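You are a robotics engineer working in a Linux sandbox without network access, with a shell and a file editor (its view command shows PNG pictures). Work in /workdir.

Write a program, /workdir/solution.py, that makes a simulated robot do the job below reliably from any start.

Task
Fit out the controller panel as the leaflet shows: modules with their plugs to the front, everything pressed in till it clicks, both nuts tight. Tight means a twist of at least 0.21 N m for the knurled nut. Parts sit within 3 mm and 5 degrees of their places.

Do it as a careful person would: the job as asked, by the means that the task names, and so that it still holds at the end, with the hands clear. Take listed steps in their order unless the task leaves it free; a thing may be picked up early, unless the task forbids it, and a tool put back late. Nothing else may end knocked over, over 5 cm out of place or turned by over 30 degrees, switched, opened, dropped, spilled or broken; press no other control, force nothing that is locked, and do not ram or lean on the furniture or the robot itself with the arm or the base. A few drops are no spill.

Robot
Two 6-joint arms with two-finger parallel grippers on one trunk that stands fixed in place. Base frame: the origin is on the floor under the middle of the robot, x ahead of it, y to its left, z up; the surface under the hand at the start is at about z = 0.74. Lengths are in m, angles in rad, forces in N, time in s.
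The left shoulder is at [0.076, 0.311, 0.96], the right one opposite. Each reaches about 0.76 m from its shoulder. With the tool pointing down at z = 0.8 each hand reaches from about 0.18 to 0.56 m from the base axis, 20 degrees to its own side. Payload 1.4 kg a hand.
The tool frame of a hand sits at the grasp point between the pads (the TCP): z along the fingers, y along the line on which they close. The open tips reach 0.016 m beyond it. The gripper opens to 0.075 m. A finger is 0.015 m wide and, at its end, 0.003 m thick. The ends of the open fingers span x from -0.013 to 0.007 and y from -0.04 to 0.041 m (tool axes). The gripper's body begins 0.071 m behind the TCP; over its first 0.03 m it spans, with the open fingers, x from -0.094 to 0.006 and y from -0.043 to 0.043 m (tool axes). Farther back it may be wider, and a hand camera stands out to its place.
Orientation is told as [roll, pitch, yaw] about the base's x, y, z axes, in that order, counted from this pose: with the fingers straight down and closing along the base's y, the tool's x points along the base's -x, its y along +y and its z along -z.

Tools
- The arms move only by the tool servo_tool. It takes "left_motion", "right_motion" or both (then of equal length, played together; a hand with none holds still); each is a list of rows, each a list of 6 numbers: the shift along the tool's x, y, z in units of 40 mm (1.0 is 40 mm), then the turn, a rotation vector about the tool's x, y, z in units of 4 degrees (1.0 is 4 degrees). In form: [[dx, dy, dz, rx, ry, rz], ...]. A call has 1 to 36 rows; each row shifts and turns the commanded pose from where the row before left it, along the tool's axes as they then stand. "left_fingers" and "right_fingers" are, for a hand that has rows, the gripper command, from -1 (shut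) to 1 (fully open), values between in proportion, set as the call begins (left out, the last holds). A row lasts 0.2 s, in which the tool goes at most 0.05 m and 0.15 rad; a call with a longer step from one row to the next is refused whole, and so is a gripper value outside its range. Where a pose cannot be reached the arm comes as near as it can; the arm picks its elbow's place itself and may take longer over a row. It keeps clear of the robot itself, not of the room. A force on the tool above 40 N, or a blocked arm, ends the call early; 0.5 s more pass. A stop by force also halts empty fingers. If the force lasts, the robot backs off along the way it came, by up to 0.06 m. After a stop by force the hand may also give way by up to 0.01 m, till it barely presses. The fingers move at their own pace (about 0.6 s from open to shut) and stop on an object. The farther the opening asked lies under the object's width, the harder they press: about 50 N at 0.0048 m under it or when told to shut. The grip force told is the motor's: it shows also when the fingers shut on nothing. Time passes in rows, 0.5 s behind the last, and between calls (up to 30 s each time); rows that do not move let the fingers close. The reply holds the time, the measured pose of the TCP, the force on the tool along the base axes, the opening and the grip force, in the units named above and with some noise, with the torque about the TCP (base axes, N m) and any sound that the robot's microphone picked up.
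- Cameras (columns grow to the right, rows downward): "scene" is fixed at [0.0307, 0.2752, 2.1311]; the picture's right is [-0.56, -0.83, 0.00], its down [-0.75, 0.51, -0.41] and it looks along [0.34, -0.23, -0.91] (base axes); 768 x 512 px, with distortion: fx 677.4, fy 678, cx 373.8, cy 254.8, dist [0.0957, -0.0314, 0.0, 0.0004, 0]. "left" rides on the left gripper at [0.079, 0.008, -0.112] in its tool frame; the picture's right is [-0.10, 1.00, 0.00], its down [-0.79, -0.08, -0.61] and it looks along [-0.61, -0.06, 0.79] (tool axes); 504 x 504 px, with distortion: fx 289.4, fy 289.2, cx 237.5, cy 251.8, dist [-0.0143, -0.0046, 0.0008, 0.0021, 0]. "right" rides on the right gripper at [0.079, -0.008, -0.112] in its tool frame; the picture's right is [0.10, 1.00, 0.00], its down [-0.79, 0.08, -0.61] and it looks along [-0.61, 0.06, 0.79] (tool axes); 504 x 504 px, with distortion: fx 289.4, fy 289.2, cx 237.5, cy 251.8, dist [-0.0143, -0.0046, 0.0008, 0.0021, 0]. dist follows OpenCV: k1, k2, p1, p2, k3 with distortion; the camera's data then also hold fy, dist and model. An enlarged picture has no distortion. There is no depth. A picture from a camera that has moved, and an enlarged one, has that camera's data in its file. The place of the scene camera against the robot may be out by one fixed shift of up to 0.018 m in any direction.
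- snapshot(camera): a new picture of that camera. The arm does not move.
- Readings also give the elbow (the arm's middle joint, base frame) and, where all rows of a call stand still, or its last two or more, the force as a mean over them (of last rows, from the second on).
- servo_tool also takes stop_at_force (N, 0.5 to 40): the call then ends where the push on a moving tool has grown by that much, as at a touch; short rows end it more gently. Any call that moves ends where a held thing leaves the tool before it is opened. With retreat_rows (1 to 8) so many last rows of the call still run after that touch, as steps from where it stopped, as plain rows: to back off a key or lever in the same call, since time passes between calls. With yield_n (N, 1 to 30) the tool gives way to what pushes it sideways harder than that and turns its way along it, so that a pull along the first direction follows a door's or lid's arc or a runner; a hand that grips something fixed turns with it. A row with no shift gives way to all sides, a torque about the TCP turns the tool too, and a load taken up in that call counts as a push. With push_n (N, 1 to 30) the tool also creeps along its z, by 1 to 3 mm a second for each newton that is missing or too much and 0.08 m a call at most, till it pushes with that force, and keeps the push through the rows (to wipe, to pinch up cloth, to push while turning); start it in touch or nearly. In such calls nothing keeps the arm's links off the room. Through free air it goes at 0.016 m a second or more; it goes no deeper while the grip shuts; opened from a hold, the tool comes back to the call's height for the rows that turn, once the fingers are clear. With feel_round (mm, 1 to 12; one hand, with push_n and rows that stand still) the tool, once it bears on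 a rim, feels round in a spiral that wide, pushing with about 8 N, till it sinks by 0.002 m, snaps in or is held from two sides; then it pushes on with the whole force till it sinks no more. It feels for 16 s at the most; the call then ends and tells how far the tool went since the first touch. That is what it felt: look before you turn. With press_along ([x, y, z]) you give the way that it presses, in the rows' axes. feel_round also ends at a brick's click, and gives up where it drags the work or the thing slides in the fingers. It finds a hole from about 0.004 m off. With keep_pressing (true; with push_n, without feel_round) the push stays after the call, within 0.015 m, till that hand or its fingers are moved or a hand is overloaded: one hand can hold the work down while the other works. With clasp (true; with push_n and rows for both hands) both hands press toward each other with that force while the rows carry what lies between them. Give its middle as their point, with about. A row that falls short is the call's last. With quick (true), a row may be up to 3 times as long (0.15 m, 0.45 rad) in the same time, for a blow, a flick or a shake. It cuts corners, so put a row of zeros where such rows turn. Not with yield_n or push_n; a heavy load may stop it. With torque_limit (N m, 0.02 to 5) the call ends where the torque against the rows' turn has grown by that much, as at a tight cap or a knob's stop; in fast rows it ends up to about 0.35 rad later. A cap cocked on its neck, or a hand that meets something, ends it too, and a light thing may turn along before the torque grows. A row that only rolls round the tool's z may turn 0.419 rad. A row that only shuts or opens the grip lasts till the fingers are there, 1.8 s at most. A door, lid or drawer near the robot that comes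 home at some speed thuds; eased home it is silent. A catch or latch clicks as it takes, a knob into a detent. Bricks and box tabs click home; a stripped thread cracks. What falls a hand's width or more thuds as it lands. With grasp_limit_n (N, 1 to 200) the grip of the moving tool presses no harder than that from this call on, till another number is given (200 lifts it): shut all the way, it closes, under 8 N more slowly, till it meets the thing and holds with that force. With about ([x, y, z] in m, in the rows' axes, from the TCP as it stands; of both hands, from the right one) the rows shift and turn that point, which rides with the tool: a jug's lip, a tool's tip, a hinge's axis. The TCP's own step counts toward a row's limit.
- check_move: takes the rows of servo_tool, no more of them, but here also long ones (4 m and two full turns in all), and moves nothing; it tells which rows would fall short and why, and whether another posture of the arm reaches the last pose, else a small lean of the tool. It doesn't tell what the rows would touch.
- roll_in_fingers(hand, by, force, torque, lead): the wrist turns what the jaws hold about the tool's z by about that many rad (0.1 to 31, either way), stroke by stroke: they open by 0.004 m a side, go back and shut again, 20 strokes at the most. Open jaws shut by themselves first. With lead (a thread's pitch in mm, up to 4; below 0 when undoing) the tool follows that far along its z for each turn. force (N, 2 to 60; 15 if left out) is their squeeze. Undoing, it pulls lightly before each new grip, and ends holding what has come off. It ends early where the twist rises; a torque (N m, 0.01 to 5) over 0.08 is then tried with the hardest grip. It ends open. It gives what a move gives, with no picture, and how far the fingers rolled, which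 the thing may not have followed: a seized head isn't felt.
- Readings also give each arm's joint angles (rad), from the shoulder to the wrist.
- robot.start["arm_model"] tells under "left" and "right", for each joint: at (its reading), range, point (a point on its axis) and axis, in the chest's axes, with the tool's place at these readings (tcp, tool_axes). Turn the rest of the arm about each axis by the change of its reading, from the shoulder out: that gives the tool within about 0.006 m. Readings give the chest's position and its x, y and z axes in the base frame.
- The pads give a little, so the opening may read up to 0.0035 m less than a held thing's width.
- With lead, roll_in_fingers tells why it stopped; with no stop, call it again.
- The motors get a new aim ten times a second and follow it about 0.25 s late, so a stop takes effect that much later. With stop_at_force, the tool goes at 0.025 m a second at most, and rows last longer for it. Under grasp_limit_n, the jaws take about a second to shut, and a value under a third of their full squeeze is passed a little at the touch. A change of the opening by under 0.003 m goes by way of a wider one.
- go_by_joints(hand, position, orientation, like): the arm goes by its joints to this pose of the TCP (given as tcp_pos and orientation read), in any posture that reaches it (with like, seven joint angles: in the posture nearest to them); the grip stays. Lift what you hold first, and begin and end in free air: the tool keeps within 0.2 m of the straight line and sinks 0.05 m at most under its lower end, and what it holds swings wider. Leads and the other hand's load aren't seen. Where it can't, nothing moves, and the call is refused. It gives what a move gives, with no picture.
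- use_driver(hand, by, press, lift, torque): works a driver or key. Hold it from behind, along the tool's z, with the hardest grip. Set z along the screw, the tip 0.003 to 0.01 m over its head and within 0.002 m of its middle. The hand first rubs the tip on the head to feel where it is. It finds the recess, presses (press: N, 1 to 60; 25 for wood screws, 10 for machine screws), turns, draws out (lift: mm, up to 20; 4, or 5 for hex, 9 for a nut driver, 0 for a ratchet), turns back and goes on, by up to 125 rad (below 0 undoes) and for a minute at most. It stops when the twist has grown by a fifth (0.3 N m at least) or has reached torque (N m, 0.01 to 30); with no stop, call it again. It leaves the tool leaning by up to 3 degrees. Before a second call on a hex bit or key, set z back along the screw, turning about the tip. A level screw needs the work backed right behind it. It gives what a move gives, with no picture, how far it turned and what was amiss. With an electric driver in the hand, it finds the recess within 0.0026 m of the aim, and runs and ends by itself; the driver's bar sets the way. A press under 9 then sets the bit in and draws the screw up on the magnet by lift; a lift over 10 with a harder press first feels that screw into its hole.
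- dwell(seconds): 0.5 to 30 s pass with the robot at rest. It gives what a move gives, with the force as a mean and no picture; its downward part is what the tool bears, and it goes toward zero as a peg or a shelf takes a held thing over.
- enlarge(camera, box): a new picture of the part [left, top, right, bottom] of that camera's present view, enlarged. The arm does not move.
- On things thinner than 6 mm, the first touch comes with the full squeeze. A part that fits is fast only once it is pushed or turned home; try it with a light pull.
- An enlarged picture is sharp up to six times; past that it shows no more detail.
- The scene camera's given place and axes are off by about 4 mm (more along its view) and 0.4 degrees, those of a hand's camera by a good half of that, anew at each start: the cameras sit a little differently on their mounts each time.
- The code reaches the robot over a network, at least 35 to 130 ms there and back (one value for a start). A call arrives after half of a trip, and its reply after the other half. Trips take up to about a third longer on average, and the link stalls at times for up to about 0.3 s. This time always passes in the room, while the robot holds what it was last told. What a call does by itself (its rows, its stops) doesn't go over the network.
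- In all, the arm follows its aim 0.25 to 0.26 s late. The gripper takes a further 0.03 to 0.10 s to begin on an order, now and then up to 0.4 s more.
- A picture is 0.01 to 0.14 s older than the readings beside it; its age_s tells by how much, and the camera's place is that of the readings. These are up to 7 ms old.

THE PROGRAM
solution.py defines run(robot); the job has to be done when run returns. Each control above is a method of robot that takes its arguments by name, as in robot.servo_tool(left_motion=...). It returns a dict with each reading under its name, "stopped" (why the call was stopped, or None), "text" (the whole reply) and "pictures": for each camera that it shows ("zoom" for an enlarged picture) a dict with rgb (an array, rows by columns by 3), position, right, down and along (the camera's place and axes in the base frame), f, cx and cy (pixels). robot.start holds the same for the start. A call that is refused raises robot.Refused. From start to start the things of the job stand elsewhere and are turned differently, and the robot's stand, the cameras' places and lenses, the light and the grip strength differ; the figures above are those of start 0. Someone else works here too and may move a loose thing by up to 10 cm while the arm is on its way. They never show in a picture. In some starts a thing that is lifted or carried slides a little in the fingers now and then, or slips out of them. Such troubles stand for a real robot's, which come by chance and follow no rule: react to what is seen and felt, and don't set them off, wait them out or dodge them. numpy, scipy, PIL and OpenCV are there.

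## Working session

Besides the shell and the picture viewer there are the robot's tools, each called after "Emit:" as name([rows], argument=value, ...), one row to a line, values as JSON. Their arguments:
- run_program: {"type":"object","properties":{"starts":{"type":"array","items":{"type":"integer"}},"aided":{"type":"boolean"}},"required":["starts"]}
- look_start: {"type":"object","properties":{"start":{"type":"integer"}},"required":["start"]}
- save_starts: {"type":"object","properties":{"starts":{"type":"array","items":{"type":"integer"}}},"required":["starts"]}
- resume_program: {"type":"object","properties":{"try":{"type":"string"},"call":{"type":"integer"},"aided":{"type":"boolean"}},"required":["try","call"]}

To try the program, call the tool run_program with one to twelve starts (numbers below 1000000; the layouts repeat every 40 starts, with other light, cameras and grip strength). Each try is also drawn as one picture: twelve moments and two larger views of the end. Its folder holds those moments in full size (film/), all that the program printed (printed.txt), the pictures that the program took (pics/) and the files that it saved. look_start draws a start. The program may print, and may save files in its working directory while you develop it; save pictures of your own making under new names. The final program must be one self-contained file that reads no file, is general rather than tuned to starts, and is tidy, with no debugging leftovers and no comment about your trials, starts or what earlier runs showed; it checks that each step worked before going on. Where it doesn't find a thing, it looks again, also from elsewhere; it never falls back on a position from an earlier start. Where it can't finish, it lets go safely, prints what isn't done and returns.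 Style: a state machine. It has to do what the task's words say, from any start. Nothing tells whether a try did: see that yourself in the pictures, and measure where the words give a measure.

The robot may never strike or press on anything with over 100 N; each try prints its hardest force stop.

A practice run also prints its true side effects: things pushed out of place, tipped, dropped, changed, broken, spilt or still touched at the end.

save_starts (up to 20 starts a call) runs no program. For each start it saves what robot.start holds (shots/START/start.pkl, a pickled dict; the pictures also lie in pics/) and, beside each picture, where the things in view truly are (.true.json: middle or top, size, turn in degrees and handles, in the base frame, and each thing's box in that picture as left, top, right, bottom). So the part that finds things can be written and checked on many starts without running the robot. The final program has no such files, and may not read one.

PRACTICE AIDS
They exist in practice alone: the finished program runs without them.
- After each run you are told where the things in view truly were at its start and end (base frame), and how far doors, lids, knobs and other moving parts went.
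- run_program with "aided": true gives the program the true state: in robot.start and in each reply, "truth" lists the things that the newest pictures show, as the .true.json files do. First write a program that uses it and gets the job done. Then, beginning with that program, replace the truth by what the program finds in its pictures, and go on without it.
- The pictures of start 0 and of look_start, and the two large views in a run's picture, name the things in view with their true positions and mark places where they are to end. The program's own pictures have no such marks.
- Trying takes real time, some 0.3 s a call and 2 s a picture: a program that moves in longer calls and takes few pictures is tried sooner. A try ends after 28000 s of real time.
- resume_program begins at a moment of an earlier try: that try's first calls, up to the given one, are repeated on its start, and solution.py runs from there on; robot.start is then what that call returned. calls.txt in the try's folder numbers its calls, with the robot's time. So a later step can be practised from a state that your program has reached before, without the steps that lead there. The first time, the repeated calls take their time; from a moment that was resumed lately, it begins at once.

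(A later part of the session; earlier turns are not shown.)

View /workdir/v/a1.png

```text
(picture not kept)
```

View /workdir/v/a2.png

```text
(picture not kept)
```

```bash
cd /workdir; sed -n 1,300p src/g_plan.py
```

```text
# ---------------------------------------------------------------- planning a move

CAMERA_BERTH = 6
AWKWARD = 6.0


class Terrain:
    """The heights of the things on the table, each grown by a few margins."""

    MARGINS = (0, 2, 5, 12)

    def __init__(self, things):
        heights = np.zeros((np.ptp(WORK_AREA, axis=0) / MM).astype(int), np.uint8)
        solids = [apply(thing.pose, solid[2]) for thing in things if thing.pose is not None
                  for solid in thing.shape.solids]
        for points in sorted(solids, key=lambda points: points[:, 2].max()):
            hull = cv2.convexHull(np.round((points[:, :2] - WORK_AREA[0])[:, ::-1] / MM * 8).astype(np.int32))
            cv2.fillConvexPoly(heights, hull, round((points[:, 2].max() - TABLE_Z) / MM), cv2.LINE_8, 3)
        heights = cv2.erode(heights, np.ones((2, 2)))
        discs = [cv2.getStructuringElement(cv2.MORPH_ELLIPSE, (2 * m + 1, 2 * m + 1)) for m in self.MARGINS]
        self.heights = [cv2.dilate(heights, disc) for disc in discs]

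    def crowding(self, poses, points):
        """For each pose, into how many of the margins the points reach."""
        counts = [np.zeros(0, int)]
        last = np.array(self.heights[0].shape) - 1
        for first in range(0, len(poses), 300):
            some = poses[first:first + 300, :3]
            places = np.float32((some[..., :3] @ points.T + some[..., 3:] - np.r_[WORK_AREA[0], TABLE_Z][:, None]) / MM)
            pose, point = np.nonzero(places[:, 2] < self.heights[0].max() + 6)
            x, y, z = places[pose, :, point].T
            cells = (x + 1).astype(int).clip(0, last[0]), (y + 1).astype(int).clip(0, last[1])
            counts.append(sum(np.bincount(pose[(heights[cells] > 0) & (z < heights[cells] + margin / 3 - 0.3)],
                                          minlength=len(some)) > 0
                              for margin, heights in zip(self.MARGINS, self.heights)))
        return np.concatenate(counts)

    def hit_by(self, poses, points):
        return self.crowding(poses, points) == len(self.MARGINS)

    def veiling(self, eyes, points):
        """For each eye, the share of the points that it can't see."""
        rays = points + np.linspace(0.04, 1, 25)[:, None, None] * (eyes[:, None, None] - points)
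        x, y, z = np.moveaxis((rays - np.r_[WORK_AREA[0], TABLE_Z]) / MM, -1, 0)
        last = np.array(self.heights[0].shape) - 1
        tops = self.heights[0][(x + 1).astype(int).clip(0, last[0]), (y + 1).astype(int).clip(0, last[1])]
        return (z < tops - 1.0).any(1).mean(1)


class Grips:
    """Ways to grip a part: the tool's poses in the part's frame before and after the fingers shut."""

    def __init__(self, rows):
        self.rows = rows
        self.entry, self.held = (np.reshape([row[i] for row in rows], (-1, 4, 4)) for i in (0, 1))
        self.span, self.width, self.cost = (np.array([row[i] for row in rows], float) for i in (2, 3, 4))

    def only(self, indices):
        return Grips([self.rows[i] for i in indices])


@functools.lru_cache(maxsize=None)
def grips_of(kind, up, fine=True):
    """The grips on a part that lies with this axis upward; the coarse ones are enough for looking ahead."""
    shape = kind.make(PAINT["grey"])
    on_rim = kind is NUT and not up[2]
    headings = (90, 270) if on_rim else range(0, 360, 90 if kind is not NUT else 15 if fine else 360)
    rows = []
    for heading in np.array(headings) * DEG:
        forward = turned_about(np.array(up), heading, np.roll(up, 1))
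        endwise = bool(kind.foot) and abs(np.cross(up, forward)[2]) > 0.5
        body = shape.corners if endwise else shape.solids[0][2]
        box = frame((body.min(0) + body.max(0)) / 2, np.c_[forward, np.cross(up, forward), up])
        length, width, height = np.ptp(apply(inv(box), body), axis=0) / MM
        depths = [depth for depth in kind.depths if depth < height + 6] or [height - 1]
        if kind is NUT and up[2] < 1:
            depths = (22, 19) if on_rim else (6.5,)
        if width > 65:
            continue
        for lean in [*range(-60, 71, 5), 57.5] if fine else range(-60, 71, 15):
            tool = leaning(0, lean * DEG)
            x, _, z = apply(tool, PAD).T
            for depth in depths if fine else depths[::2]:
                lift = height / 2 - depth - z.min()
                touching = np.abs(z + lift) < (3 if on_rim else height / 2)
                for ahead in np.array([0, -0.15, -0.3, 0.15] if fine and kind is not NUT else [0]) * length:
                    forth = ahead - x[touching].mean()
                    area = (touching & (np.abs(x + forth) < length / 2)).sum() * 1.5 ** 2
                    cost = (max(depths) - depth) / 6 + abs(ahead) / 10 + abs(lean - 20) / 40 + max(0, 140 - area) / 60
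                    cost += endwise * (1.5 if kind is FUSE else 0.5)
                    for skew in np.array(kind.skews if fine else [0]) / (1 + endwise):
                        span = width / np.cos(skew * DEG) + 1.7 * depth * abs(np.tan(skew * DEG))
                        span = min(span, max(width, 62))
                        entry, held = (box @ shift(ahead) @ yawed(angle) @ shift(forth - ahead, 0, lift) @ tool
                                       for angle in (skew * DEG, 0))
                        rows.append((entry, held, round(span), round(width), cost + abs(skew) / 12, (heading, lean)))
    return Grips(rows)


class Move:
    """One hand takes a part with a grip and brings it to a target, which is its seat or a stand on the table."""

    def __init__(self, hand, grip, target, cost):
        self.hand, self.grip, self.target, self.cost = hand, grip, target, cost
        self.entry, self.held, self.span, self.width = grip[:4]

    @property
    def skew(self):
        return np.linalg.norm(gap(self.entry, self.held)[3:])


def strain(hand, poses, openings, terrain, least_slack=0.05):
    """How awkward each tool pose is; endless where it is out of reach or the gripper would hit something."""
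    openings = np.broadcast_to(openings, poses.shape[:-2])
    slack = np.minimum(hand.slack(poses), hand.slack(raised(poses, 40 * MM)) + 0.03)
    cost = np.where(slack > least_slack, 8 * np.maximum(0.25 - slack, 0), np.inf)
    for opening in np.unique(openings[np.isfinite(cost)]):
        these = np.isfinite(cost) & (openings == opening)
        lowest = (poses[these][:, 2, :3] @ gripper_shape(round(opening)).corners.T).min(1) + poses[these][:, 2, 3]
        cost[these] += np.where(lowest < TABLE_Z, np.inf, 0)
        these &= np.isfinite(cost)
        crowding = terrain.crowding(poses[these], gripper_shape(round(opening), berth=CAMERA_BERTH).skin)
        cost[these] += np.array([0, 0.2, 0.8, 2, np.inf])[crowding]
    return cost


def lenient_strain(hand, poses, openings, terrain):
    """The strain, where poses that are only just out of bounds may be taken at a price."""
    return np.minimum(strain(hand, poses, openings, terrain),
                      4 + strain(hand, raised(poses, 3 * MM), openings - 3, terrain, 0.01))


def with_blindness(costs, hand, poses, part, pose, terrain):
    """The costs of tool poses, raised where the hand's camera would have a poor view of the part at a pose."""
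    corners = apply(pose, part.shape.solids[0][2])
    corners = corners[::max(1, len(corners) // 8)]
    these = np.isfinite(costs)
    eyes = (poses[these] @ hand.mount)[:, :3, 3]
    hidden = terrain.veiling(eyes, np.vstack([corners, (corners + corners.mean(0)) / 2]))
    costs[these] += 1.5 * hidden + 6 * hidden ** 4
    return costs


def seats_of(part):
    """The poses in which the hand may leave a part at its place, with what each costs."""
    if part.kind is NUT:
        return np.array([part.goal @ shift(z=NUT.catch) @ yawed(yaw * DEG) for yaw in range(0, 360, 15)]), np.zeros(24)
    seats = [(np.eye(4), 0)]
    if part.kind is MODULE:
        seats += [(shift(z=6) @ frame(R=turn([roll * DEG, 0, 0])), abs(roll) / 3) for roll in (-4.5, 4.5, 6)]
    else:
        seats += [(shift(z=8), 0.3), (shift(z=12), 2)] if part.kind is BAR else [(shift(z=2.5), 1.5)]
        seats += [(seat @ yawed(np.pi), cost) for seat, cost in seats]
    return np.array([part.goal @ seat for seat, _ in seats]), np.array([cost for _, cost in seats])


def seating_cost(hand, part, held, widths, terrain, judge=strain):
    """For each seat and each grip, how awkward it is to leave the part there. A nut's top has to be in view."""
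    seats, costs = seats_of(part)
    poses = seats[:, None] @ held
    unseen = (part.kind is NUT) & (poses[..., 2, 2] > -np.cos(44 * DEG))
    costs = np.where(unseen, np.inf, judge(hand, poses, widths + 2, terrain) + costs[:, None])
    return seats, with_blindness(costs, hand, raised(poses, 5 * MM), part, raised(seats[0], 5 * MM), terrain)


def stands_for(points, turns, terrain):
    """Poses on the free table near the robot for a thing with these points, turned these ways."""
    stands = [frame((x, y, TABLE_Z - (points @ R.T)[:, 2].min()), turn(UP * yaw * DEG) @ R)
              for R in turns for x in (0.36, 0.43) for y in np.linspace(-0.24, 0.24, 5) for yaw in range(0, 360, 30)]
    stands = np.reshape(stands, (-1, 4, 4))
    return stands[terrain.crowding(stands, points[::4]) == 0]


class Planner:
    """Finds the next move that brings a part nearer to its seat, among the other things as they lie."""

    def __init__(self, hands, part, things, failures):
        self.hands, self.part, self.failures = hands, part, failures
        self.terrain = Terrain([thing for thing in things if thing is not part])
        self.known_stands = {}

    def takes(self, hand, grips):
        """What each grip costs on the part as it lies; more where it would turn the part against something,
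        where the fingers would catch something else as they shut, or where one like it has come to nothing."""
        poses = self.part.footing @ grips.entry
        costs = grips.cost + strain(hand, poses, grips.span + 8, self.terrain)
        askew = np.isfinite(costs) & (grips.entry != grips.held).any((1, 2))
        turned = raised(poses[askew] @ np.linalg.inv(grips.held[askew]), 2 * MM)
        costs[askew] += 4 * self.terrain.hit_by(turned, self.part.shape.skin)
        for width in np.unique(grips.width[np.isfinite(costs)]):
            these = np.isfinite(costs) & (grips.width == width)
            costs[these] += 5 * self.terrain.hit_by(poses[these], gripper_shape(round(width), False).skin)
        for move in self.failures:
            costs += (move.hand is hand) * ((grips.entry * move.entry)[:, :3, :3].sum((1, 2)) > 1 + 2 * np.cos(0.3))
        return with_blindness(costs, hand, raised(poses, 25 * MM), self.part, self.part.pose, self.terrain)

    def to_seat(self):
        """The best move straight to the seat, if there is one."""
        moves = []
        for hand in self.hands:
            grips = grips_of(self.part.kind, upward_axis(self.part.pose))
            seats, _ = seats_of(self.part)
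            grips = grips.only(np.flatnonzero((hand.slack(seats[:, None] @ grips.held) > 0.05).any(0)))
            taking = self.takes(hand, grips)
            grips, taking = grips.only(np.flatnonzero(np.isfinite(taking))), taking[np.isfinite(taking)]
            seats, seating = seating_cost(hand, self.part, grips.held, grips.width, self.terrain)
            moves.append(self.cheapest(hand, grips, seats, taking + seating))
        return min(filter(None, moves), key=lambda move: move.cost, default=None)

    @staticmethod
    def cheapest(hand, grips, targets, costs):
        if not np.isfinite(costs).any():
            return None
        target, grip = np.unravel_index(costs.argmin(), costs.shape)
        return Move(hand, grips.rows[grip], targets[target], costs.min())

    def stands(self, any_way):
        """The stands, and for each what the way on from there to the seat costs."""
        if any_way in self.known_stands:
            return self.known_stands[any_way]
        turns = [(0, 0, 0)] if self.part.kind is not FUSE else []
        if any_way and self.part.kind.foot:
            turns += [(90, 0, 0), (-90, 0, 0), (0, 90, 0), (0, -90, 0)]
        if any_way and self.part.kind is NUT:
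            turns += [(0, pitch, 0) for pitch in (20, -20, -80, -90, -100)]
        stands = stands_for(self.part.shape.skin, [turn(np.array(rotvec) * DEG) for rotvec in turns], self.terrain)
        grips = Grips([row for up in {upward_axis(stand) for stand in stands}
                       for row in grips_of(self.part.kind, up, False).rows])
        onward = np.full(len(stands), np.inf)
        links = [(grips.cost + strain(hand, stands[:, None] @ grips.held, grips.span + 8, self.terrain),
                  seating_cost(hand, self.part, grips.held, grips.width, self.terrain)[1].min(0))
                 for hand in self.hands]
        for _ in range(3):
            for handling, seating in links:
                rest = np.minimum(seating, 5 + (handling + onward[:, None]).min(0, initial=np.inf))
                onward = np.minimum(onward, (handling + rest).min(1, initial=np.inf))
        self.known_stands[any_way] = stands, onward
        return stands, onward

    def to_stand(self, any_way):
        """The best move to a stand from which the part can go on, if there is one."""
        stands, onward = self.stands(any_way)
        stands, onward = stands[np.isfinite(onward)], onward[np.isfinite(onward)]
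        moves = []
        for hand in self.hands:
            grips = grips_of(self.part.kind, upward_axis(self.part.pose))
            taking = self.takes(hand, grips)
            best = {grips.rows[i][5]: i for i in np.argsort(-taking) if np.isfinite(taking[i])}
            grips, taking = grips.only(best.values()), taking[list(best.values())]
            leaving = strain(hand, stands[:, None] @ grips.held, grips.span + 8, self.terrain)
            moves.append(self.cheapest(hand, grips, stands, 4 + taking + leaving + 0.7 * onward[:, None]))
        return min(filter(None, moves), key=lambda move: move.cost, default=None)

    def move_aside(self):
        return self.to_stand(False) or self.to_stand(True)

    def next_move(self):
        """The move straight to the seat or, where there is none or it has failed too often, one to a stand."""
        move = self.to_seat() if self.part.kind is not MODULE or tilt_of(self.part.pose) < 45 * DEG else None
        if move is None or move.cost > AWKWARD and len(self.failures) > 2:
            return min(filter(None, (move, self.move_aside())), key=lambda move: move.cost, default=None)
        return move

    def hindrance(self, move):
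        """What a move that was planned among other things costs among these."""
        leaving = strain(move.hand, (move.target @ move.held)[None], move.width + 2, self.terrain)
        return (self.takes(move.hand, Grips([move.grip])) + leaving)[0]

    @staticmethod
    def present_grip(hand):
        held, width = inv(hand.hold), round(hand.opening + 1)
        return Grips([(held, held, width, width, 0.0)])

    def load_to_seat(self, hand):
        """The best move to the seat for the part as it lies in the fingers, if there is one."""
        grips = self.present_grip(hand)
        seats, costs = seating_cost(hand, self.part, grips.held, grips.width, self.terrain, lenient_strain)
        return self.cheapest(hand, grips, seats, costs)

    def load_to_stand(self, hand):
        """The best move to a stand for the part as it lies in the fingers, if there is one.
        Should it be asked for again, that spot costs more."""
        grips = self.present_grip(hand)
        for any_way, limit in ((False, np.inf), (True, np.inf), (True, 50)):
            stands, onward = self.stands(any_way)
            leaving = lenient_strain(hand, stands[:, None] @ grips.held, grips.width + 8, self.terrain)
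            move = self.cheapest(hand, grips, stands, leaving + np.minimum(onward, limit)[:, None])
            if move is not None:
                onward += 2 * (np.linalg.norm(stands[:, :3, 3] - move.target[:3, 3], axis=1) < 50 * MM)
                return move
        return None

    def load_to_table(self, hand):
        """The best move to a free spot for the part as it hangs, till it or the fingers touch the table."""
        grips = self.present_grip(hand)
        gripper = apply(grips.held[0], gripper_shape(round(grips.width[0] + 8)).corners)
        points = np.vstack([self.part.shape.skin, gripper])
        spots = stands_for(points, [(hand.pose @ hand.hold)[:3, :3]], self.terrain)
```

```bash
cd /workdir; cat src/e_hand.py
```

```text
# ---------------------------------------------------------------- the hands

CLEAR_Z = TABLE_Z + 0.125
SEEN, PLAIN = 0.55, 0.75
ASLANT, ON_EDGE = 15 * DEG, 65 * DEG


class Hand(Arm):
    """An arm with its gripper and its camera, among the things on the table."""

    def __init__(self, robot, side, things):
        super().__init__(robot, side)
        self.things = things
        self.way = 1 if side == "left" else -1
        self.lens = Picture(robot.start["pictures"][side])
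        self.mount = inv(self.chain.pose(self.q)) @ self.lens.pose
        self.load = self.hold = None
        self.parked = False

    # ------------------------------------------------------------ seeing

    def picture(self, points=None, margin=22):
        """A picture from the hand's camera: the whole view, or enlarged around the points."""
        if points is None:
            return Picture(self.robot.snapshot(camera=self.side)["pictures"][self.side], self.pose @ self.mount)
        self.lens.pose = self.pose @ self.mount
        pixels = self.lens.project(points)
        low, high = pixels.min(0) - margin, pixels.max(0) + margin
        side = np.clip((high - low).max(), 110, self.lens.size.min())
        return self.enlarged(np.clip((low + high - side) / 2, 0, self.lens.size - side), side)

    def enlarged(self, corner, side):
        reply = self.robot.enlarge(camera=self.side, box=[int(v) for v in np.r_[corner, corner + side]])
        return Picture(reply["pictures"]["zoom"], self.pose @ self.mount, np.sqrt(self.lens.size.min() / side))

    def sharp_pictures(self):
        """Enlarged pictures of the half of the view that the gripper leaves free."""
        side = 0.52 * self.lens.size[0]
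        return [self.enlarged(np.array([left, 0]), side) for left in (0, self.lens.size[0] - side)]

    def close_up(self, part, *poses):
        return self.picture(np.vstack([apply(pose, part.shape.corners) for pose in poses]), 40)

    def calibrate(self):
        """Finds how the camera truly sits on the hand from its view of the fingers."""
        doubt = doubt_of(2.5, 0.25)
        for opening in (FULL_OPENING, 30):
            self.grip(opening)
            edges = finger_edges(self.opening * MM)
            picture = self.picture(apply(self.pose, edges.table[:, :3]), 10)
            picture.pose = self.mount
            fit = find_pose([picture], edges, np.eye(4), doubt, picture.eye, good=1)
            if fit.score > SEEN:
                self.mount, doubt = inv(fit.pose) @ self.mount, fit.doubt + doubt_of(0.2, 0.02)

    def in_front(self, thing, error):
        """What may hide a part of the thing from the camera, to which the table seems moved by an error."""
        pose = self.pose
        others = [(gripper_shape(round(self.opening), False), pose, 0.6 * MM)]
        for other in self.things:
            if other is self.load and other is not thing:
                others.append((other.shape, pose @ self.hold, 0.8 * MM))
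            elif other is not thing and other.pose is not None:
                others.append((other.shape, error @ other.pose, min(3 * MM, np.sqrt(other.doubt[0, 0])) - 0.2 * MM))
        return others

    def find(self, thing, picture, guess, doubt, point, error=np.eye(4)):
        picture.pose = self.pose @ self.mount
        return find_pose([picture], thing.shape, guess, doubt, point, self.in_front(thing, error))

    def sight(self, thing, picture, point=None):
        """Looks for a thing near its known pose and learns from it where the thing and the hand are."""
        point = thing.pose[:3, 3] if point is None else point
        doubt = self.doubt_at(point) + thing.doubt
        fit = self.find(thing, picture, thing.pose, doubt, point)
        if fit.score < SEEN and not thing.loose:
            fit = self.find(thing, picture, thing.pose, 6 * doubt, point)
        if fit.score < SEEN:
            return False
        miss = gap_at(thing.pose, fit.pose, point)
        surprise = miss @ np.linalg.solve(doubt + fit.doubt, miss) / 25
        if surprise > 1 and thing.loose:
            thing.doubt = thing.doubt + np.outer(miss, miss)
        elif surprise > 1:
            self.doubt[:6, :6] += np.diag([2e-3, 3e-3, 3e-3, 9e-3, 6e-3, 6e-3]) ** 2 * min(surprise, 6)
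        self.correct(thing, fit, point)
        return True

    def other_way_up(self, part, picture, pose):
        """A pose with the part another way up or round, if one fits the picture plainly better than this one."""
        picture.pose = self.pose @ self.mount
        middle = apply(pose, part.shape.solids[0][2].mean(0))
        fits = [fit_pose([picture], part.shape, pose @ flip, doubt_of(6, 3), self.in_front(part, np.eye(4)),
                         (14, 8, 4, 3), pivot=middle) for flip in lookalikes(part.kind)]
        merits = [fit.count * (fit.score - SEEN) for fit in fits]
        best = fits[np.argmax(merits)]
        return best.pose if max(merits) > merits[0] + 12 and best.score > PLAIN else None

    def sight_closely(self, part, picture):
        """Sights a part in a close picture, and makes sure which way up and which way round it lies."""
        seen = self.sight(part, picture)
        other = self.other_way_up(part, picture, part.pose)
        if other is not None:
            part.lies(other, doubt_of(2, 2))
        return seen or other is not None

    def sight_load(self, picture, slide, twist, error=np.eye(4), least=SEEN, rises=(0,)):
        """Finds how the load lies in the fingers, where it may have slid by so many mm and degrees.
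        Where the opening is no wider than the load, its sides lie flat on the pads."""
        body = self.load.shape.solids[0][2]
        axis = self.hold[:3, np.abs(self.hold[1, :3]).argmax()]
        squaring = turn_between(axis * np.sign(axis[1]), np.eye(3)[1])
        flat = nudged(self.hold, np.r_[0, 0, 0, squaring], np.zeros(3))
        sides = apply(flat, body)[:, 1]
        pose = self.pose
        if self.opening < np.ptp(sides) / MM + 0.3 and (np.linalg.norm(squaring) < ASLANT or self.load.kind is not BAR):
            hold = frame((0, -sides.mean(), 0)) @ flat
            doubt = doubt_of((slide, 0.6, slide), (0.7, twist, 0.7), pose[:3, :3])
        else:
            hold, doubt = self.hold, doubt_of((slide, 1.5, slide), 2 * twist, pose[:3, :3])
        fit = max((self.find(self.load, picture, raised(pose @ hold, rise * MM), doubt, pose[:3, 3], error)
                   for rise in rises), key=lambda fit: fit.score)
        if fit.score > least:
            self.hold = inv(pose) @ fit.pose
        return fit.score > least

    def search_load(self, picture, slide):
        """Finds the load in the fingers, also where it has slid far. The bar may have rolled, too."""
        if self.load.kind is not BAR:
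            return self.sight_load(picture, slide, slide) or self.sight_load(picture, 8, 15)
        if self.sight_load(picture, slide, slide, least=PLAIN):
            return True
        rolled = self.other_way_up(self.load, picture, self.pose @ self.hold)
        if rolled is not None:
            self.hold = inv(self.pose) @ rolled
        return rolled is not None or self.sight_load(picture, 8, 15, rises=(-5, 0, 5, 10))

    @property
    def holds_firmly(self):
        """Whether the load lies squarely and deep enough in the fingers."""
        lowest = apply(inv(self.hold), PAD * MM)[:, 2].min()
        return self.load.kind is not BAR or abs(self.hold[1, 2]) < ASLANT and lowest < (BAR.height - 4.5) * MM

    def panel_error(self, part, picture):
        """How the panel seems moved in a close picture of a part's seat; None if the picture doesn't show it."""
        panel = part.panel
        fit = self.find(panel, picture, panel.pose, doubt_of(2, 0.6), part.goal[:3, 3])
        return None if fit.score < 0.75 * SEEN else fit.pose @ inv(panel.pose)

    def load_in_place(self):
        """Where the load is against the panel, from one close picture; None if the picture doesn't show it."""
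        picture = self.close_up(self.load, self.pose @ self.hold, self.load.goal)
        error = self.panel_error(self.load, picture)
        if error is None:
            return None
        if not self.sight_load(picture, 1, 1, error):
            self.sight_load(picture, 5, 8, error, 0.72)
        return inv(error) @ self.pose @ self.hold

    # ------------------------------------------------------------ moving

    def send(self, aims, opening=None, still=0, **options):
        self.parked = False
        super().send(aims, opening, still, **options)
        if self.load and ("left the tool" in self.stop or self.opening < 4):
            self.load = None
            raise Trouble("the part slipped out of the fingers")
        if self.stop:
            raise (Blocked if "blocked" in self.stop else Trouble)(self.stop)

    def grip(self, opening, **options):
        self.send(self.aim, opening, still=1, **options)

    def lift(self, height):
        self.glide([raised(self.pose, height * MM)], 0.4)

    def hoist(self, goal):
        """Goes up to a pose; False where the load is stuck and doesn't come along."""
        least = self.pose[2, 3] + 10 * MM
        try:
            self.glide([goal], 0.5)
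        except Trouble:
            if not self.load or self.pose[2, 3] > least:
                raise
            return False
        return True

    def aloft(self, pose):
        """The pose, raised as far as needed for the gripper and its load to pass over all parts,
        and leaning farther where the arm would be too stretched up there."""
        points = gripper_shape(round(self.opening)).corners
        if self.load:
            points = np.vstack([points, apply(self.hold, self.load.shape.corners)])
        inward = unit(np.cross(UP, self.chain.points[0] - pose[:3, 3]))
        for lean in range(0, 31, 3):
            high = nudged(pose, np.r_[0, 0, 0, inward * lean * DEG])
            high = raised(high, max(0.0, CLEAR_Z - apply(high, points)[:, 2].min()))
            if self.postures(high)[2] > self.chain.straight + 0.35:
                break
        return high

    def travel(self, goal, opening=None, still=2):
        """Goes up and across, and then more slowly down to the goal."""
        self.adrift |= self.rows > 400 and not self.load
        first, last = self.aloft(self.pose), self.aloft(goal)
        ends = self.solve(np.array([first, last]))
        across = [self.aloft(self.pose_at(q, self.sense)) for q in np.linspace(*ends, 7)[1:-1]]
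        if last[2, 3] - goal[2, 3] < 15 * MM:
            self.glide([first] + across + [last, goal], opening=opening, still=still)
        else:
            self.glide([first] + across + [last], opening=opening)
            self.glide([goal], 0.6, still=still)

    def park(self):
        """Swings out to the side, where the arm hides nothing from the scene camera."""
        if not self.parked:
            self.travel(frame((0.07, 0.5 * self.way, 0.94)) @ leaning(1.5 * self.way, 0), still=0)
            self.parked = True

    def look_at(self, point):
        """Goes to where the camera looks down on a point of the table as steeply as it can; gives its picture."""
        outward = unit(point - self.chain.points[0, :2])
        poses = []
        for slant in np.arange(14, 61, 2) * DEG:
            tool = leaning(np.arctan2(outward[1], outward[0]), slant - 15 * DEG)
            eye = np.r_[point, TABLE_Z + 0.03] + 0.36 * np.r_[-np.sin(slant) * outward, np.cos(slant)]
            poses.append(frame(eye - tool[:3, :3] @ self.mount[:3, 3]) @ tool)
        self.travel(poses[np.argmax(np.minimum(self.slack(np.array(poses)), 0.15))], FULL_OPENING, still=3)
        return self.picture()

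    def relax(self):
        """Takes the push off, so that nothing jumps when the fingers open."""
        rest = self.q + self.lag[:, 0]
        self.send([(self.aim + rest) / 2, rest])

    def release(self, margin, step=(0, 0, 0)):
        """Opens the fingers by so many mm, while the tool gives way by a step."""
        self.load = None
        posture = self.q + np.linalg.solve(self.chain.jacobian(self.q, self.pose[:3, 3]), np.r_[step, 0, 0, 0])
        self.send(self.aims_for([posture]) if np.any(step) else self.aim, self.opening + margin, still=1)


class Descent:
    """A short way straight down onto a pose of the tool. It is run again and again in the same manner,
    so that the joints' friction errs alike each time and the miss that was seen can be taken out."""

    SPOTS = np.mgrid[-16:17, -16:17].transpose(1, 2, 0) * 0.25 * MM

    def __init__(self, hand, goal, point):
        self.hand, self.goal, self.point = hand, goal, point
        self.path = hand.solve(np.array([raised(goal, height * MM) for height in (14, 10, 6, 2, -2)]))
        self.jacobian = hand.chain.jacobian(self.path[-1], point)
        travel = self.path[-1] - self.path[0]
        leftward = self.jacobian[:2].T @ [np.sin(self.path[-1, 0]), np.cos(self.path[-1, 0])]
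        way = np.sign(np.where(np.abs(travel) > 6e-3, travel, leftward + travel))
        rest, width = hand.lag.T
        self.lead = self.friction = rest + width * way
        self.swing = way * (2 * width + np.where(np.abs(travel) > 6e-3, 0, 8e-3))
        self.runs = 0
        # For each spot near the goal, the odds that the hole is truly there; and the spot to try next.
        self.odds = np.exp(-(self.SPOTS ** 2 / (1.3 * MM, 0.9 * MM) / (2.6 * MM, 1.8 * MM)).sum(-1))
        self.spot = np.zeros(2)

    def pushing(self, force, torque=(0, 0, 0), step=(0, 0, 0)):
        """The aim at which the tool, moved on by a step, pushes with this force."""
        return (self.path[-1] + self.lead + np.linalg.solve(self.jacobian, np.r_[step, 0, 0, 0])
                + self.hand.bend(self.path[-1], force, self.point, torque))

    def run(self, force=3.0):
        hand, top = self.hand, self.path[0] + self.lead
        rising = [hand.q + hand.lag[:, 0], (hand.q + self.path[0]) / 2 + self.lead - 0.7 * self.swing]
        hand.send(rising[self.runs == 0:] + [top - self.swing, top - self.swing, top - self.swing / 3]
                  + list(self.path + self.lead) + [self.pushing(-share * force * UP) for share in (0.5, 1)])
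        self.runs += 1

    def take_out(self, miss):
        """Notes that the part didn't go in at this miss, and aims the next run at the likeliest spot."""
        self.odds *= 1 - 0.9 * np.exp(-(np.linalg.norm(self.SPOTS - miss[:2], axis=-1) / MM) ** 4)
        self.spot = self.SPOTS.reshape(-1, 2)[ndimage.gaussian_filter(self.odds, 2.5).argmax()]
        error = np.r_[miss[:2] - self.spot, 0, miss[3:]] * (0.9 if self.runs < 2 else 0.7)
        offset = self.jacobian @ (self.lead - self.friction) - error
        limit = np.repeat([14 * MM, 9 * DEG], 3)
        self.lead = self.friction + np.linalg.solve(self.jacobian, np.clip(offset, -limit, limit))

    def press(self, force, step, steer=(0, 0), wiggle=0.0, twist=0.0):
        """Pushes down with a force that swells and ebbs again, while the tool moves on by a step.
        It steers and wiggles sideways by so many newtons, and twists to and fro by so many newton metres."""
        swell = np.r_[0, 0.25, 0.5, 0.75, 0.95, [1, 0.92] * (4 if wiggle else 1), 1]
        aims = []
        for i, (grown, share) in enumerate(zip(swell, np.linspace(0, 1, len(swell)))):
            sway = wiggle * (share < 1) * np.array([np.sin(1.25 * i), 0.7 * np.sin(0.75 * i)])
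            aims.append(self.pushing((*(np.multiply(steer, 1 - share) + sway), -4 - (force - 4) * grown),
                                     UP * twist * np.sin(0.9 * i) * (share < 1), np.multiply(step, min(1, i / 3))))
        aims += [self.pushing(-ebb * UP, step=step) for ebb in np.linspace(force, 3, 4)[1:]]
        with contextlib.suppress(Blocked):
            self.hand.send(aims)


class Strokes:
    """Turns a nut by swinging the leaning gripper clockwise about its stud, over the widest free arc."""

    OPENING = 48
    FIRM = 0.55

    def __init__(self, hands, nut, terrain):
        self.axis = nut.goal[:3, 3]
        arcs = []
        for hand, lean in itertools.product(hands, range(15, 46, 5)):
            tool = leaning(0, lean * DEG)
            x, _, z = apply(tool, PAD).T
            grip = shift(-x[np.abs(z - z.min() - 7) < 5].mean(), 0, 3.5 - z.min()) @ tool
            poses = np.array([nut.goal @ yawed(heading * DEG) @ grip for heading in np.arange(120, -121, -7.5)])
            free = np.isfinite(strain(hand, poses, self.OPENING, terrain)) & (hand.slack(raised(poses, 9 * MM)) > 0.14)
            runs = ndimage.label(free)[0]
            arc = poses[free & (runs == np.bincount(runs[free], minlength=1).argmax())]
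            spare = max(0, len(arc) - 21) // 2
            arcs.append((len(arc) - 2 * spare - lean / 4, hand, arc[spare:len(arc) - spare]))
        _, self.hand, self.arc = max(arcs, key=lambda entry: entry[0])
        self.lead = np.zeros(6)

    def start(self, height):
        return raised(self.arc[0], height * MM)

    def line_up(self, height):
        """Brings the open fingers to the start of the arc, unless they are there."""
        if np.linalg.norm(gap(self.hand.pose, self.start(height))[:3]) > 4.5 * MM:
            self.hand.glide([self.start(height)], 0.2)

    def turn(self, height):
        """One stroke on the nut at so many mm over its seat, with a grip that slips once the nut is down."""
        hand = self.hand
        postures = hand.solve(raised(self.arc[1:], height * MM))
        aims = hand.aims_for(postures) + [hand.bend(q, -1.5 * UP, self.axis) for q in postures]
        hand.send([hand.aim, *aims], 0, grasp_limit_n=12)

    def go_back(self, height):
        """Opens the fingers and swings them back to the start of the arc."""
        hand = self.hand
        done = 1 + int(np.argmin([np.linalg.norm(gap(pose, hand.pose)[3:]) for pose in self.arc]))
        back = [*raised(self.arc[:done][::-1], (height + 3) * MM), self.start(height + 1.5), self.start(height)]
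        postures = hand.solve(np.array(back))
        aims = hand.aims_for(postures) + np.linspace(0, 1, len(back))[:, None] * self.lead
        hand.send([hand.aim, *aims], self.OPENING, grasp_limit_n=200)
        self.lead = np.clip(self.lead + 0.6 * np.clip(postures[-1] - hand.q, -0.01, 0.01), -0.02, 0.02)

    def tighten(self):
        """Twists the nut ever harder with the full grip; gives the twist that it has stood twice running."""
        hand = self.hand
        hand.send(hand.aim, 0, still=3)
        first, asked, twists = hand.pose, 0.6, [0.0, 0.0]
        while min(twists[-2:]) < self.FIRM and len(twists) < 30 and gap(first, hand.pose)[5] > -45 * DEG:
            if hand.opening < 22:
                return 0.0
            rest, width = hand.lag.T
            rates = np.linalg.solve(hand.chain.jacobian(hand.q, self.axis), np.r_[0, 0, 0, -UP])
            bend = hand.bend(hand.q, (0, 0, 0), self.axis, -asked * UP)
            before = hand.pose
            hand.send([hand.q + rest + width * np.clip(rates / 0.15, -1, 1) + bend] * 2)
            lever = hand.pose[:3, 3] - self.axis
            twists.append((hand.reading("wrist_torque") + np.cross(lever, hand.reading("wrist_force")))[2])
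            if_stalled = twists[-1] - 15 * gap(before, hand.pose)[5]
            asked = min(asked + min(0.75 - twists[-1], 1.2 - if_stalled, 0.2), 1.5)
        hand.relax()
        return min(twists[-2:])
```

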